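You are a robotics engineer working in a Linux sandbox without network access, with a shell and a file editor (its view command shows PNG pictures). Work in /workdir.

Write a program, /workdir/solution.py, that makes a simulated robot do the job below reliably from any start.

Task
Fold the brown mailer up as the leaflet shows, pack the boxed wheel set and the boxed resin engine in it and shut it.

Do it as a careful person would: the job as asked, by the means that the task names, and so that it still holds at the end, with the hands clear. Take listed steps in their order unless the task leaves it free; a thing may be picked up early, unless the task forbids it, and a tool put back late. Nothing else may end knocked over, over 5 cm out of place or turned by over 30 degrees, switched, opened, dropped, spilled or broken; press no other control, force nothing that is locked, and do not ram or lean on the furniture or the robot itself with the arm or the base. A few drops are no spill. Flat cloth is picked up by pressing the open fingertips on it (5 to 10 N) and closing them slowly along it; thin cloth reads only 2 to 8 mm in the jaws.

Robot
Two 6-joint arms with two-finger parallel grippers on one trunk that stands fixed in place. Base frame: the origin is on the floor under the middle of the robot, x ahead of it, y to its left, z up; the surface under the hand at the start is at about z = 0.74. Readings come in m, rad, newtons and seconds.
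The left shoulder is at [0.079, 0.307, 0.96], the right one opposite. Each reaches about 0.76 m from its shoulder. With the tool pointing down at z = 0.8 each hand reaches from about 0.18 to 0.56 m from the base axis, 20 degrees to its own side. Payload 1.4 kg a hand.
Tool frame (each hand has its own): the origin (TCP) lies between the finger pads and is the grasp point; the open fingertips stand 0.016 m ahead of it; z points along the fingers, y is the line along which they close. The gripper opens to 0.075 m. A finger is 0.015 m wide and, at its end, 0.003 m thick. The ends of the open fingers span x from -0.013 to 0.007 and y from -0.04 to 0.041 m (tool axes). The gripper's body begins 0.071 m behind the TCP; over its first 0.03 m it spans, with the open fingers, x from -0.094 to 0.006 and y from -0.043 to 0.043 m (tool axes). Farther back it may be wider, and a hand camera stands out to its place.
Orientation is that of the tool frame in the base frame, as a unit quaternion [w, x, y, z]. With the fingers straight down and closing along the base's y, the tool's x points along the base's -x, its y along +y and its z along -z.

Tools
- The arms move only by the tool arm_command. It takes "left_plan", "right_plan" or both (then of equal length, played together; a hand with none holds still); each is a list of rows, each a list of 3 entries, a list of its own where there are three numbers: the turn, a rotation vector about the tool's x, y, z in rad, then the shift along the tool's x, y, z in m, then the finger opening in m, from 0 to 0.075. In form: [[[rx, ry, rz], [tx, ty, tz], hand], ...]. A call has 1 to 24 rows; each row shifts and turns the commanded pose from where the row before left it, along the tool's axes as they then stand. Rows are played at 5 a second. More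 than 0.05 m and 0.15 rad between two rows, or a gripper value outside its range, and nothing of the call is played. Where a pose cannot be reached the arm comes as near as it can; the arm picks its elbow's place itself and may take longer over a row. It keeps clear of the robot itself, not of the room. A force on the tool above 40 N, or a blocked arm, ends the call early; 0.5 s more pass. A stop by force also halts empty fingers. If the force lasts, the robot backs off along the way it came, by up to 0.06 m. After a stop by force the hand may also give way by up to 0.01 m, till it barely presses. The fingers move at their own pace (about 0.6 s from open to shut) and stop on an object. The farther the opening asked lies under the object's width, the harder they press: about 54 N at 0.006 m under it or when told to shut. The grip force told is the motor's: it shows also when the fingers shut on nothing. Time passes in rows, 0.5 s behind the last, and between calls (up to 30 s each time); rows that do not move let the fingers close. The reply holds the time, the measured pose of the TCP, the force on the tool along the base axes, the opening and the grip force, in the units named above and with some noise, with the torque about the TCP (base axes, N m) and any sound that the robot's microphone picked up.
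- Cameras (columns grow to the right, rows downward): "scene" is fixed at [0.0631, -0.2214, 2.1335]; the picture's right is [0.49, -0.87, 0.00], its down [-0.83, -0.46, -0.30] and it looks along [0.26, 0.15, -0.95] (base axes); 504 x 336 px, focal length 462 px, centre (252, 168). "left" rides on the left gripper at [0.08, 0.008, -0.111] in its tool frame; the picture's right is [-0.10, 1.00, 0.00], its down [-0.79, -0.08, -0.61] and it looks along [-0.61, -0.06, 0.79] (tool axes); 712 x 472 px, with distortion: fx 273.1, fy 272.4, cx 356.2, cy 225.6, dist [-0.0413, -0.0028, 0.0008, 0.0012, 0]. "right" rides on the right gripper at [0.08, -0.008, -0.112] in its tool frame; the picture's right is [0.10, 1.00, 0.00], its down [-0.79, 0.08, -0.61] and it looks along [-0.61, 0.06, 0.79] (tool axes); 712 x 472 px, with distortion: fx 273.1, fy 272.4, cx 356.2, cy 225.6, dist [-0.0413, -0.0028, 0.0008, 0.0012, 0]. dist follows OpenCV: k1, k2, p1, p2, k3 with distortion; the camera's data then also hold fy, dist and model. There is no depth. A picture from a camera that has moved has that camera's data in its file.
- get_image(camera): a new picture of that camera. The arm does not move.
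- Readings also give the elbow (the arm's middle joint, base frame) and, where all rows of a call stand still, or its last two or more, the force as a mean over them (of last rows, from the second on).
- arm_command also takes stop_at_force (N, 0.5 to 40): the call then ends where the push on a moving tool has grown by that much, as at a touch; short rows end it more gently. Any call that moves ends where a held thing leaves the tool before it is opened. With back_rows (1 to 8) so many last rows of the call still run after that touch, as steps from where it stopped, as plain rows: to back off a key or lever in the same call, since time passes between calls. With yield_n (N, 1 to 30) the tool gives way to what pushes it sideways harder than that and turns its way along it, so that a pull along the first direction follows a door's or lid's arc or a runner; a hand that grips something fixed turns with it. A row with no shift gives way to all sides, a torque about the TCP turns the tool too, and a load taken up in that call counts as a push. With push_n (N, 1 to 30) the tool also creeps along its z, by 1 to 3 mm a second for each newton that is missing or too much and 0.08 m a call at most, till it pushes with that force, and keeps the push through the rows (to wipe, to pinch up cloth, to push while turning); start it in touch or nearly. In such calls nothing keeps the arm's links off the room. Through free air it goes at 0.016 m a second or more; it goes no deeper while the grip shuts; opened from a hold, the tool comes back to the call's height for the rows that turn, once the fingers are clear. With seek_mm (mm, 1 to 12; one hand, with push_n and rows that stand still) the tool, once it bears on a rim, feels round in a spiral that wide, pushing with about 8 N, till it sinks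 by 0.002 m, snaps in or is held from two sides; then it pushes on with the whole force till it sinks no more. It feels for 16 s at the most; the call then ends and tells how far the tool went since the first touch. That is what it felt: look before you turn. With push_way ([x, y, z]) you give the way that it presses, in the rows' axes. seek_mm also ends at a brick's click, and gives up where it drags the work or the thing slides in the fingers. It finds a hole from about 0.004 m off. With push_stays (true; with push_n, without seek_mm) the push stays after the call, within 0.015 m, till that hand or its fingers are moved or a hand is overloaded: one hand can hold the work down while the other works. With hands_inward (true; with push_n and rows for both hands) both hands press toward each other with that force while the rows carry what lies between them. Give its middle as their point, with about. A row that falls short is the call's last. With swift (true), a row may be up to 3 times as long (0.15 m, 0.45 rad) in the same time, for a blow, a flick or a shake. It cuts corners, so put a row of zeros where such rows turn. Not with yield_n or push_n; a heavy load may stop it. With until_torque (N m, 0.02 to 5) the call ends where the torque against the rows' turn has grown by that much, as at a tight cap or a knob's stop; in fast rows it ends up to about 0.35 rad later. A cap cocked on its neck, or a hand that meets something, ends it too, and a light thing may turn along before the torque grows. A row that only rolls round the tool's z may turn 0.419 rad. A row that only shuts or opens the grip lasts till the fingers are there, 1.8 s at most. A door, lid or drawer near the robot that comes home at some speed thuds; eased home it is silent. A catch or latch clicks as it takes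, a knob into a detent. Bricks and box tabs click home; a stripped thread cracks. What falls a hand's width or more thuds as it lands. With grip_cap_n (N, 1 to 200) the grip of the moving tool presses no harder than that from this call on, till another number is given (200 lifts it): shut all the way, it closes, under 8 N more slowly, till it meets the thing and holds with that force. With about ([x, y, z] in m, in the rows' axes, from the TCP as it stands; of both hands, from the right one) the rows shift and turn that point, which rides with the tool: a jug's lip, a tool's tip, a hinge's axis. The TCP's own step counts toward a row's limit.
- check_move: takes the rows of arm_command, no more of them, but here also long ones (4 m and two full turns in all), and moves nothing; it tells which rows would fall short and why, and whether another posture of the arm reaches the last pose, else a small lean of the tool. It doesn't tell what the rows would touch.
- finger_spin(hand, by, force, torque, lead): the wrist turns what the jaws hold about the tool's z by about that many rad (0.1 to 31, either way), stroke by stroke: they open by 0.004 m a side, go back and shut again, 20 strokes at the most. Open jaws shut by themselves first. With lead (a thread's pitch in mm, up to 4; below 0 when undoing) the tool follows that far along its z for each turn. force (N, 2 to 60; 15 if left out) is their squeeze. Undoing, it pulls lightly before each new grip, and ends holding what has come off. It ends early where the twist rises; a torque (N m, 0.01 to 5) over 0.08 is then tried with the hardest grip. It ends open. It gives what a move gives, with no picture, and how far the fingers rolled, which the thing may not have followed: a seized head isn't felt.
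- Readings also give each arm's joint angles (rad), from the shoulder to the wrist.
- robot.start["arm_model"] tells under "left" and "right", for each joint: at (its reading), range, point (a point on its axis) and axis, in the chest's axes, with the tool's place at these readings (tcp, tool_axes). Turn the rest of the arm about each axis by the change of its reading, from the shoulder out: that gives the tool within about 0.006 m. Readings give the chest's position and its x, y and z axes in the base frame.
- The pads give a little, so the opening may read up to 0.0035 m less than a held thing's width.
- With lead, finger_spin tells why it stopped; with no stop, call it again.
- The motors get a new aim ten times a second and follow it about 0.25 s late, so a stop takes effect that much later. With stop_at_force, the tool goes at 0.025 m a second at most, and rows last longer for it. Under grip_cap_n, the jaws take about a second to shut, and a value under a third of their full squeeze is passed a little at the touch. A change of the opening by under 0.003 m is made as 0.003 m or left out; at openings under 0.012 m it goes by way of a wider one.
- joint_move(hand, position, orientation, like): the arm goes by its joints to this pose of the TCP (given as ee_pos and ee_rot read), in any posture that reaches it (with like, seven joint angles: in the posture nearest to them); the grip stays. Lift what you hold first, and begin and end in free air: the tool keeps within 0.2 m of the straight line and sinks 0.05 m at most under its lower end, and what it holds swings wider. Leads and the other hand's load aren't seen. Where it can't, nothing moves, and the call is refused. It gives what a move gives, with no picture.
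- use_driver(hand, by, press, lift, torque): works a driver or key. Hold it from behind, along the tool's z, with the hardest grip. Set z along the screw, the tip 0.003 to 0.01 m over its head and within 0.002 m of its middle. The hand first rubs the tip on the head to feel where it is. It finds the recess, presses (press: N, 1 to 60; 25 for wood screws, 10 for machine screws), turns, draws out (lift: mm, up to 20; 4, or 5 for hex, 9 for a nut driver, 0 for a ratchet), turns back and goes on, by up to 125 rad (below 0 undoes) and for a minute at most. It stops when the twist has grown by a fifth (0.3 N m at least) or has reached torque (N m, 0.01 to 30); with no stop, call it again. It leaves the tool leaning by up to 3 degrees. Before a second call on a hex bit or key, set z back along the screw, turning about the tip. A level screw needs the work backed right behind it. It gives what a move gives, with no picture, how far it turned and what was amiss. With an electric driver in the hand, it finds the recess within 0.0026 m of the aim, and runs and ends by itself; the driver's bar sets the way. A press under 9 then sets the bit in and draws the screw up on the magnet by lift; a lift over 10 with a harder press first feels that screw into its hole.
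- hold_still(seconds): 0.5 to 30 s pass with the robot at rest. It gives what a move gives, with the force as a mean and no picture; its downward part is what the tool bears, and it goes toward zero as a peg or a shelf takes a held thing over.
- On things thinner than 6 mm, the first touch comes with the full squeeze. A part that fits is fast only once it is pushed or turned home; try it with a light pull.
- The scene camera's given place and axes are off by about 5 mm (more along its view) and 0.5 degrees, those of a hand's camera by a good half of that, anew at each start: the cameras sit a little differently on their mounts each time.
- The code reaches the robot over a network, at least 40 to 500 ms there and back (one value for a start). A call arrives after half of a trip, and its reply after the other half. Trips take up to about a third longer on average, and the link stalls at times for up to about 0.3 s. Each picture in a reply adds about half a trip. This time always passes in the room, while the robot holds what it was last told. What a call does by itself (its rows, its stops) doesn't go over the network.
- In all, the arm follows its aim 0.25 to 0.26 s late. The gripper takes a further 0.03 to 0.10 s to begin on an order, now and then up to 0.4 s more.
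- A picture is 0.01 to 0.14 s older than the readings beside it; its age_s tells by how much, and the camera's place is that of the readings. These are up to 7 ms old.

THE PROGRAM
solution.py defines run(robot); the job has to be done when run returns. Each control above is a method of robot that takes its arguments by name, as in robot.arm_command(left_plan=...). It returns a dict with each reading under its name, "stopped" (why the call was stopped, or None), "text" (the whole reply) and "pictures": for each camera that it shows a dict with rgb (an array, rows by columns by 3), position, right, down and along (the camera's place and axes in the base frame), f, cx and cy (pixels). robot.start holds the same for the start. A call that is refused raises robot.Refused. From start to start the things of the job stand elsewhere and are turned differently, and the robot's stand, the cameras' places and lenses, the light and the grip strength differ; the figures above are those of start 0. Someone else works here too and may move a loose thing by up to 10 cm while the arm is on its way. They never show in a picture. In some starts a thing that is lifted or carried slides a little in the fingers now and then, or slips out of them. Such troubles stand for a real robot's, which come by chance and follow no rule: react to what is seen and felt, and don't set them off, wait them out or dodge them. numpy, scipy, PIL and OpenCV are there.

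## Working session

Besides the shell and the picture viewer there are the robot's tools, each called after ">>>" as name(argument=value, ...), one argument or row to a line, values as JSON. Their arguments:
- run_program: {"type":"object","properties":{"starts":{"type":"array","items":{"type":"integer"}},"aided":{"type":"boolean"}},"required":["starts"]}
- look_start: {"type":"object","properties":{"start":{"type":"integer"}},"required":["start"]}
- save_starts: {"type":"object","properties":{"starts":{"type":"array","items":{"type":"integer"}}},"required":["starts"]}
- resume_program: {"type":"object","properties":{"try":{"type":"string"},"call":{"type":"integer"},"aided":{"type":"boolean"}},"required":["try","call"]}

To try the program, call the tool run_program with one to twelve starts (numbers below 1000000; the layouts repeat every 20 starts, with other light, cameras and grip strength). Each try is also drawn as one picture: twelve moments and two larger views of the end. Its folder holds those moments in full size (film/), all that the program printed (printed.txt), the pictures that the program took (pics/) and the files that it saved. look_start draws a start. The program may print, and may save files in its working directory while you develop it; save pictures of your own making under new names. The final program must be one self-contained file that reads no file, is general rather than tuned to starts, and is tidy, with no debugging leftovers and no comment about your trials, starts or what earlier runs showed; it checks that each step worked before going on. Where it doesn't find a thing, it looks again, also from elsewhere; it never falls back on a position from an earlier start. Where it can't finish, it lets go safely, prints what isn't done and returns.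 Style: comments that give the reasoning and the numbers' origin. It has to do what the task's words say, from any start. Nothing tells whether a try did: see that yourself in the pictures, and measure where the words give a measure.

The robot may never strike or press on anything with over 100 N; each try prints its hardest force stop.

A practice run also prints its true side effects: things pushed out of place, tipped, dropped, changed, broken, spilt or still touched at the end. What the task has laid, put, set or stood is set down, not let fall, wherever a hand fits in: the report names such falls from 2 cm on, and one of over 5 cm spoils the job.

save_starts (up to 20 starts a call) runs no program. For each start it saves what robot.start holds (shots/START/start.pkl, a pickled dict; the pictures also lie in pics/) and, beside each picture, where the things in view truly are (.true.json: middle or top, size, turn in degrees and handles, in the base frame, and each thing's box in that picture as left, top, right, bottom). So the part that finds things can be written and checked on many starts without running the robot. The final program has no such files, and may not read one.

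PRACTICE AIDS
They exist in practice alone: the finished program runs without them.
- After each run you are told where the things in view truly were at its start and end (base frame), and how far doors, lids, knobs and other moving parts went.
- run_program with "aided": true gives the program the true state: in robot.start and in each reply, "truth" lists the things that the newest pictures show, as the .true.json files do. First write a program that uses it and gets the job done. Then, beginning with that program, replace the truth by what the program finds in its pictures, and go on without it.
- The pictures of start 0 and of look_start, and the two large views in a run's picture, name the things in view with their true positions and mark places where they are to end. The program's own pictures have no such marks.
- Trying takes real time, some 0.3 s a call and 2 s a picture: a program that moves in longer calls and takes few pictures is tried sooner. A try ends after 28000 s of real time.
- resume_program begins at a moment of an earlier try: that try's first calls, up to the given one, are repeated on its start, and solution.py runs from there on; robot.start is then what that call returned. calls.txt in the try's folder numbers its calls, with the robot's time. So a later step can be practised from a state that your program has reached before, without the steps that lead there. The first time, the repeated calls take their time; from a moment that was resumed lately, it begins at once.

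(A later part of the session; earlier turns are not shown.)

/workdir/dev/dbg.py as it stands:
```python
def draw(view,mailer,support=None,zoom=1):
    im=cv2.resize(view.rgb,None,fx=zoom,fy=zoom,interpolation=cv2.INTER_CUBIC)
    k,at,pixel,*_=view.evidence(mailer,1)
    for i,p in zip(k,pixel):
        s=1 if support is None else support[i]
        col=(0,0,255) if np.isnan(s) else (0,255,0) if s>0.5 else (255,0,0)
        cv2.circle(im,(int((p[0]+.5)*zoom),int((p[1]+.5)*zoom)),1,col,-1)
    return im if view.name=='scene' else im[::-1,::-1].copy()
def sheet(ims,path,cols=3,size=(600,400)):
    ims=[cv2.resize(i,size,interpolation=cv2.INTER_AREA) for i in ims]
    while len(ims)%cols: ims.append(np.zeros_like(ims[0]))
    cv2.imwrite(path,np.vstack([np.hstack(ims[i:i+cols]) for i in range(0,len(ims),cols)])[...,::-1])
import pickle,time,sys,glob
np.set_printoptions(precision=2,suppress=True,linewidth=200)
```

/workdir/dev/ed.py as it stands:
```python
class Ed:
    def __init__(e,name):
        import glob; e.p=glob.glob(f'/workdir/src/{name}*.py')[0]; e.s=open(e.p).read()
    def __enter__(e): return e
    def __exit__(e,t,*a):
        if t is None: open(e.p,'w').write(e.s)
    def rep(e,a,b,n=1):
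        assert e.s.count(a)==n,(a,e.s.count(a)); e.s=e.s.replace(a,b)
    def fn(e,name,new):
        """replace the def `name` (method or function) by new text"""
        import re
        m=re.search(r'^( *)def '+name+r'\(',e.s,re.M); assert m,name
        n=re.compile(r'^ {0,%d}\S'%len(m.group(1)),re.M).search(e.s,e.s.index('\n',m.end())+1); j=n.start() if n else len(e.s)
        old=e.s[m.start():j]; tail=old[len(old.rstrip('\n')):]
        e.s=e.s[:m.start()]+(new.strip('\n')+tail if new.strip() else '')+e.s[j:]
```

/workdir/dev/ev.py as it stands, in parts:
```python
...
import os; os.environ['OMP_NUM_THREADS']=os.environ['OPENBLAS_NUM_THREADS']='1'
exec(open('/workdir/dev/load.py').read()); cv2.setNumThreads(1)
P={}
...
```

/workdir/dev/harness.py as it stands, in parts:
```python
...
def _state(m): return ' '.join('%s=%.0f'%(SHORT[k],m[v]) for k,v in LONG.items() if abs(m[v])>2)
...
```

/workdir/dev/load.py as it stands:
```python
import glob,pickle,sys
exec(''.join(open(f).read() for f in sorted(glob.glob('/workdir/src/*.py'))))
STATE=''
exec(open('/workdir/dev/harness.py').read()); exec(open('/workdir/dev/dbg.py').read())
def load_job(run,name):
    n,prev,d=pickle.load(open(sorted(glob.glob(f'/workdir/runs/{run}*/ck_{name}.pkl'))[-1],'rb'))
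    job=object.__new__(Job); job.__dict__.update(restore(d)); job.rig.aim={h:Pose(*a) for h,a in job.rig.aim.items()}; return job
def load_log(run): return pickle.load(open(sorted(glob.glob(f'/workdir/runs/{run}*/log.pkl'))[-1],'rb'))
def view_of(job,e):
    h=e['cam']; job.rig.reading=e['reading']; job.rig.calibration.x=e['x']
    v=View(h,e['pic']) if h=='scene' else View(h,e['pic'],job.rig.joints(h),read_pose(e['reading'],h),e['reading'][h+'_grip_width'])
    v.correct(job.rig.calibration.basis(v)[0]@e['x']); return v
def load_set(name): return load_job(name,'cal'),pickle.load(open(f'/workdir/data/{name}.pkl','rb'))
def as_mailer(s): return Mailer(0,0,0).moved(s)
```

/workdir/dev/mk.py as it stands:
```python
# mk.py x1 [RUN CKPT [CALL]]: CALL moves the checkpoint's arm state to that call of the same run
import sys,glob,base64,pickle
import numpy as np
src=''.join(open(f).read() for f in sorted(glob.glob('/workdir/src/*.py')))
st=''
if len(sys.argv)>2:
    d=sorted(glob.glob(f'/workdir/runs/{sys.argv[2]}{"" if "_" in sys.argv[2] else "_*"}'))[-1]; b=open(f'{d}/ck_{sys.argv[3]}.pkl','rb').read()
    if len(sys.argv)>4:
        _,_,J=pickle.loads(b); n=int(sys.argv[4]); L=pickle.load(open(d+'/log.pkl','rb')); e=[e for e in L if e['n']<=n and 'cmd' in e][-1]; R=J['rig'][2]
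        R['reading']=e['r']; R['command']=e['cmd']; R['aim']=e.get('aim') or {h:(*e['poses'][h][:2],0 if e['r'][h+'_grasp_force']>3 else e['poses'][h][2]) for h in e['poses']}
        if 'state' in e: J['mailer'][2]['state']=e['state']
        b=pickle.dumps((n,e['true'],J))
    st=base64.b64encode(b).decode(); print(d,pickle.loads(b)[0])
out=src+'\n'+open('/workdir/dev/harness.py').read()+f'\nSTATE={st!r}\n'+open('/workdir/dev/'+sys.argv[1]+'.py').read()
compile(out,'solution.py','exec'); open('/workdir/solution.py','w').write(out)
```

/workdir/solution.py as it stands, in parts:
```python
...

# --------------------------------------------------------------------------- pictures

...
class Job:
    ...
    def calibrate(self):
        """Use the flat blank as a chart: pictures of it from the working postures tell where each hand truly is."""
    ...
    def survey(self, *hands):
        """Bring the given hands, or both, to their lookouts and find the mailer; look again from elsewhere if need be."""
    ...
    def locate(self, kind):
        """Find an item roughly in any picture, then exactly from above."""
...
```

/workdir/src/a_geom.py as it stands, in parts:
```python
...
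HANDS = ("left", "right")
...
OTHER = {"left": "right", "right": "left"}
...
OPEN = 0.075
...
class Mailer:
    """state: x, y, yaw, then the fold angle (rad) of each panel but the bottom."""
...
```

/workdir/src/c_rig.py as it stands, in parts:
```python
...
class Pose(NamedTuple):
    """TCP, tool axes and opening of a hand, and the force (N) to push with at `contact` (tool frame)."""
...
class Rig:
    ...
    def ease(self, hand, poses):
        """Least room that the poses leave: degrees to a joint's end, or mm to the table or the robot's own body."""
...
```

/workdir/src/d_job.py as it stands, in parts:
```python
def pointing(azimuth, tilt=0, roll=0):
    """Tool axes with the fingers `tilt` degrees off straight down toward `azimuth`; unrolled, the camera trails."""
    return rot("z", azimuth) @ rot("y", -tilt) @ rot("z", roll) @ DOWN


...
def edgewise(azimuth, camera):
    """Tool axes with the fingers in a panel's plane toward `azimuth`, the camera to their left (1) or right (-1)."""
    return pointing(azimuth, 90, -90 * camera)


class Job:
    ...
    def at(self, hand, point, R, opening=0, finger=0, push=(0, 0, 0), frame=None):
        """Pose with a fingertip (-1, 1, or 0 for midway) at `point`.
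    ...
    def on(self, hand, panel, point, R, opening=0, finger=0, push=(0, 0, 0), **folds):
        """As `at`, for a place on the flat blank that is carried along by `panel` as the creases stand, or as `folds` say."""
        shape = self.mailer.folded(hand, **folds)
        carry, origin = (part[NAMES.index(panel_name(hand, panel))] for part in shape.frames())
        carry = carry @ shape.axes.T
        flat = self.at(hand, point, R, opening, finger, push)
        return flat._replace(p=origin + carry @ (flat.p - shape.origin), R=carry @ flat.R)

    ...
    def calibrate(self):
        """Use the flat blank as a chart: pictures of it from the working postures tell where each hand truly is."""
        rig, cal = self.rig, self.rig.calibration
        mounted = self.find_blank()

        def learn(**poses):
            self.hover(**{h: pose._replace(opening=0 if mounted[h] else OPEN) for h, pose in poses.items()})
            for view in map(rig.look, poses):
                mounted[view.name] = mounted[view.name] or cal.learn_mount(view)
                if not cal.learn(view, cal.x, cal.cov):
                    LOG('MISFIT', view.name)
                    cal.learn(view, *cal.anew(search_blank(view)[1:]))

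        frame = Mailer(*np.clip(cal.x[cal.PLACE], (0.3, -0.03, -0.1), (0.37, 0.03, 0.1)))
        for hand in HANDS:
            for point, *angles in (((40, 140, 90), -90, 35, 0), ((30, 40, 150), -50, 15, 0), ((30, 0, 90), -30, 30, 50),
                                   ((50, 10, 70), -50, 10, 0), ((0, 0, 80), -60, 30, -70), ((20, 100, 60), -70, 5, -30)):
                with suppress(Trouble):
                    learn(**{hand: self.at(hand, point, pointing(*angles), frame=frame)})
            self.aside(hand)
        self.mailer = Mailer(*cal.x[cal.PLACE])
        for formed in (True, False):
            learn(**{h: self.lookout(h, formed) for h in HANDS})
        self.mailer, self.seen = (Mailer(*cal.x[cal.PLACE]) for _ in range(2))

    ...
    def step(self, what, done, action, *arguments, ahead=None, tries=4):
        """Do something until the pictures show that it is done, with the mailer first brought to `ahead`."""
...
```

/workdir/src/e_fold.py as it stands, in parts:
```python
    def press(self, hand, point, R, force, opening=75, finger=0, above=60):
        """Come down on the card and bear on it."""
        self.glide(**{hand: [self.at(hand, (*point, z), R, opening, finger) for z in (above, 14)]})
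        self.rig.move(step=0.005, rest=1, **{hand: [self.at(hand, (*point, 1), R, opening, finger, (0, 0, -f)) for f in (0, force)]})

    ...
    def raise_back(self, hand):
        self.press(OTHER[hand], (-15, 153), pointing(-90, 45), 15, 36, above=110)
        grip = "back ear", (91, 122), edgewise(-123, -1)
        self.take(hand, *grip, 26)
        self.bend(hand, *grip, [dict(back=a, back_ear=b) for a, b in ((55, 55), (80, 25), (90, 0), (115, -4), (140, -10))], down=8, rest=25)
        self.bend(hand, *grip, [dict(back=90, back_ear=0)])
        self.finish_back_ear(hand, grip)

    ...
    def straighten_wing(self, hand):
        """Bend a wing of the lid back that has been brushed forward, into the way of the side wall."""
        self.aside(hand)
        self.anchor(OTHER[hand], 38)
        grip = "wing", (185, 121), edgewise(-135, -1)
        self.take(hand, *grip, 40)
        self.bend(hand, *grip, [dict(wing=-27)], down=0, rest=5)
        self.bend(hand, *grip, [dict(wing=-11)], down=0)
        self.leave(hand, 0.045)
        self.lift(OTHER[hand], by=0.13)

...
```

```bash
cd /workdir && cat > /tmp/b.py <<'E'
exec(open('/workdir/dev/load.py').read())
for name,ck in(('094_start23','286'),('094_start31','291'),('094_start33','257'),('094_start37','297')):
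    job=load_job(name,ck); print(name,job.mailer.state[:3]*[1000,1000,57.3],_state(job.mailer))
    for cam in(-1,1):
        print(cam,[(az,round(min(job.rig.ease(h,[job.on(h,'wing',(185,121,0),edgewise(az,cam),wing=w,**f) for w,f in((7,{}),(-27,F),(-11,{}))]) for h in HANDS))) for F in({},{'back':90}) for az in(-75,-90,-105,-120,-135,-150,-165)])
E
python3 /tmp/b.py; python3 dev/steps.py 094_start31 | grep -A4 "stand back"
```

```text
094_start23 [387.74   1.85   3.79] F=83 B=78 lfe=65 lbe=65 li=23 lw=-12 rfe=65 rbe=66 ri=23 rw=3
-1 [(-75, -109), (-90, -90), (-105, -71), (-120, -54), (-135, -44), (-150, -34), (-165, -26), (-75, -112), (-90, -70), (-105, -46), (-120, -25), (-135, -10), (-150, -11), (-165, -15)]
1 [(-75, -104), (-90, -80), (-105, -64), (-120, -53), (-135, -45), (-150, -37), (-165, -30), (-75, -99), (-90, -67), (-105, -46), (-120, -27), (-135, -11), (-150, -5), (-165, -8)]
094_start31 [398.33  -1.16  -1.  ] F=82 B=78 lfe=66 lbe=66 li=24 lw=-10 rfe=66 rbe=66 ri=22 rw=9
-1 [(-75, -107), (-90, -82), (-105, -63), (-120, -51), (-135, -41), (-150, -32), (-165, -24), (-75, -109), (-90, -66), (-105, -43), (-120, -22), (-135, -7), (-150, -9), (-165, -13)]
1 [(-75, -102), (-90, -79), (-105, -61), (-120, -50), (-135, -42), (-150, -35), (-165, -28), (-75, -98), (-90, -65), (-105, -43), (-120, -24), (-135, -8), (-150, -2), (-165, -6)]
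094_start33 [388.56   0.99  -0.21] F=83 B=78 lfe=65 lbe=64 li=21 lw=-11 rfe=65 rbe=65 ri=24 rw=7
-1 [(-75, -107), (-90, -82), (-105, -60), (-120, -48), (-135, -38), (-150, -30), (-165, -23), (-75, -109), (-90, -67), (-105, -43), (-120, -20), (-135, -5), (-150, -7), (-165, -12)]
1 [(-75, -100), (-90, -75), (-105, -58), (-120, -47), (-135, -39), (-150, -32), (-165, -26), (-75, -95), (-90, -62), (-105, -40), (-120, -21), (-135, -5), (-150, 0), (-165, -4)]
094_start37 [408.34  -0.58   1.51] F=83 B=72 lfe=66 lbe=65 li=21 lw=-11 rfe=66 rbe=66 ri=21 rw=8
-1 [(-75, -111), (-90, -91), (-105, -74), (-120, -67), (-135, -61), (-150, -54), (-165, -47), (-75, -117), (-90, -70), (-105, -46), (-120, -25), (-135, -27), (-150, -31), (-165, -36)]
1 [(-75, -106), (-90, -87), (-105, -71), (-120, -65), (-135, -60), (-150, -56), (-165, -51), (-75, -100), (-90, -67), (-105, -45), (-120, -26), (-135, -20), (-150, -23), (-165, -29)]
259 stand back up t=583: (401,4,1,-1,0)B78 lbe66 lw-11 rw9
277 fold right back ear t=637: (401,4,1,-1,0)rbe66
291 raise right side t=674: (401,4,0,-1,0)F71 B68 rfe71 ro49
305 raise left side t=714: (401,4,0,-1,0)lfe70 lo48
319 bend right side in t=754: (401,4,0,-1,0)F65 B58 lfe66 rfe84 rbe80 ro60 ri28
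```

```bash
cd /workdir && grep -E "^(26[0-9]|27[0-3]) " runs/094_start31/log.txt | cut -c1-150; echo; grep -E "^(24[7-9]|25[0-2]) " runs/094_start37/log.txt | head -0;  grep -E "^(25[89]|26[0-5]) " runs/094_start23/log.txt | cut -c1-150; for r in runs/09[234]*; do echo -n "$(basename $r | cut -c10-) $(python3 dev/steps.py $(basename $r) | grep 'stand back' | grep -o 'rw[-0-9]*' | head -1); "; done
```

```text
260  R -33,154,13|3,154,13 F0.1,-0.2,0.0 g36/0  
261  R -37,155,-1|-1,155,-2 F-0.0,0.1,-14.4 g36/0  
262  L 63,125,81|75,144,67 F0.1,0.1,-0.0 g26/0  
263  L 62,102,47|74,120,34 F0.2,0.3,0.2 g26/0  
264  L 68,111,40 F0.2,0.3,0.3 g2/55 M=(401,4,0,-1,0) lbe=47 
265  L 48,122,32 F-0.4,1.8,-5.3 g2/55 M=(401,4,1,-1,0) rt=1 lbe=-2 lw=-18 B~104 
266  L 32,122,25 F-0.2,0.6,-7.0 g2/55 lbe=-9 ro=-1 rbe=-5 lw=-21 rw=-9 B~138 
267  L 32,122,25 F-0.4,0.6,-7.0 g2/55  
268  L 56,122,34 F-0.5,0.5,-4.3 g2/55 M=(401,4,0,-1,0) lbe=0 ro=0 lw=-24 rbe=-1 B=90 
269  L 29,76,37 F0.2,0.0,-4.8 g2/55 lbe=116 B=86 lw=-11 L=-2 
270  L 29,76,37 F0.2,0.0,-4.9 g2/55  
271  L 30,104,37 F-0.4,0.0,-1.6 g2/55 M=(401,4,1,-1,0) lbe=66 
272  L 23,94,37|33,116,36 F1.6,-0.7,-1.3 g24/0 B=78 
273  L 22,94,92|32,115,91 F0.6,-0.1,-0.7 g24/0 L=-1 

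258  L 61,105,47|74,122,32 F-0.2,0.4,0.5 g26/0  
259  L 67,114,37 F-0.1,0.6,1.1 g2/59 lbe=43 
260  L 41,126,27 F-0.2,1.5,-5.6 g2/58 M=(392,1,1,3,0) lbe=-3 lw=-18 rw=-5 B~109 
261  L 28,126,19 F0.7,-0.6,-7.6 g2/60 M=(391,1,1,3,0) rt=1 lbe=-10 ro=-1 rbe=-4 lw=-24 rw=-3 B~138 
262  L 28,126,19 F0.7,-0.6,-7.6 g2/59  
263  L 49,127,29 F0.9,-0.5,-4.9 g2/59 lbe=-1 ro=0 lw=-25 rbe=-1 B=88 
264  L 23,77,32 F1.3,0.5,-4.4 g2/59 M=(392,1,0,3,0) lbe=114 B=84 lw=-12 
265  L 22,77,32 F1.3,0.5,-4.4 g2/59  
21 rw19; 22 ; 26 rw16; 29 ; 34 rw16; 35 rw19; 23 rw4; 25 rw4; 27 rw7; 28 rw8; 30 ; 31 rw7; 23 ; 30 ; 31 rw9; 32 rw6; 33 rw7; 37 rw8; 
```

```bash
cd /workdir && cat > /tmp/e.py <<'E'
exec(open('/workdir/dev/ed.py').read())
with Ed('e_') as e:
    e.rep('''        for hand in HANDS:
            self.step(f"straighten the {hand} wing", lambda: self.mailer[hand + " wing"] < -3, self.straighten_wing, hand)
''','')
    e.rep('''        for hand in HANDS:
            self.step(f"roll the {hand} side over the ears",''','''        for hand in HANDS:
            if self.latched:
                self.step(f"straighten the {hand} wing", lambda: self.mailer[hand + " wing"] < 4, self.straighten_wing, hand)
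            self.step(f"roll the {hand} side over the ears",''')
    e.rep("[dict(wing=-27)], down=0, rest=5","[dict(wing=-27, lid=10)], down=0, rest=5")
    e.rep("[dict(wing=-11)], down=0","[dict(wing=-11, lid=0)], down=0")
    e.rep("self.press(OTHER[hand], (-15, 153), pointing(-90, 45)","self.press(OTHER[hand], (-15, 161), pointing(-90, 45)")
E
python3 /tmp/e.py && python3 dev/mk.py x1 094_start31 cal && python3 dev/dry.py rw=8 | grep  "straigh\|dry\|TROU\|UNRE\|slide\|locate\|glimp" | cut -c1-170
cat > /tmp/b.py <<'E'
exec(open('/workdir/dev/load.py').read())
job=load_job('094_start23','cal')
for f in((0.3,-.03,-.1),(0.3,.03,.1),(.37,-.03,.1),(.37,-.03,-.1)):
    print([round(job.rig.ease('left',[job.at('left',p,pointing(*a),frame=Mailer(*f))])) for p,*a in (((40, 140, 90), -90, 35, 0), ((30, 40, 150), -50, 15, 0), ((30, 0, 90), -30, 30, 50),((50, 10, 70), -50, 10, 0), ((0, 0, 80), -60, 30, -70), ((20, 100, 60), -70, 5, -30))])
print([round(job.rig.ease('left',[Pose(np.array([x,y,z]),pointing(-a),OPEN)])) for x,y,z,a in((0.3, 0.2, 0.95, 60), (0.4, 0.15, 0.97, 40), (0.33, 0.28, 0.92, 80))],[round(job.rig.ease('left',[Pose(np.array([x,y,.91]),pointing(0,30),0)])) for x,y in((0.46, 0.32), (0.33, 0.42))])
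E
python3 /tmp/b.py
```

```text
/workdir/runs/094_start31 31
-- straighten the right wing 649
body 99 gap 99 (7, 'r4') leave<straighten_wing 
PATH left table:-10(f+1@0 row2/11) bot:-1(f-1@8 row2/11) F:2(u+1@87 row2/11) lfe:-1(u+1@81 row2/11) lo:0(palm@85 row2/11) lt:-5(u+1@74 row2/11) li:-5(u+1@74 row2/11) L:1(
dry ok, 1080 s
[35, 40, 26, 43, 12, 47]
[20, 45, 23, 51, 12, 32]
[40, 35, 49, 35, 39, 46]
[43, 33, 51, 32, 33, 44]
[22, 8, 29] [45, 23]
```

```bash
cd /workdir && python3 dev/mk.py x1 && python3 - <<'E'
# offline smoke test of calibrate/track/locate on logged pictures
import pickle
G={}; exec(open('/workdir/solution.py').read(),G); np=G['np']
L=pickle.load(open('/workdir/runs/094_start23/log.pkl','rb')); st=pickle.load(open('/workdir/shots/3/start.pkl','rb'))
P=[e for e in L if 'pic' in e]; P=P[:15]+[e for e in P if e['n'] in(56,57)]*4+[e for e in P if e['n']==45]*3
class R:
    start=st; Refused=KeyError; prev={}; log=[{}]
    def get_image(s,camera):
        e=P.pop(0); assert e['cam']==camera,(e['n'],camera); job.rig.reading=e['reading']; return {'pictures':{camera:e['pic']}}
job=G['Job'](R()); job.rig.move=lambda *a,**k:None
job.calibrate(); print(job.mailer.state[:3]*1000); job.survey(); job.survey(); print(G['_lines'])
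try: print(job.locate(G['ITEMS'][0]).origin*1000)
except Exception as x: print(repr(x))
E
(nohup sh -c 'sleep 420; top -b -n1 | head -14 > /tmp/top.txt; nice python3 dev/ev.py move 094 every=2 show=20 > /tmp/move.txt; nice python3 dev/ev.py ok 092 093 show=30 > /tmp/ok.txt' >/dev/null 2>&1 &)
```

```text
[ 366.5  -11.7 -245.2]
['MISFIT left', '  M (366, -12, -14) ', '  M (366, -12, -14) lbe=2']
AssertionError((45, 'left'))
```

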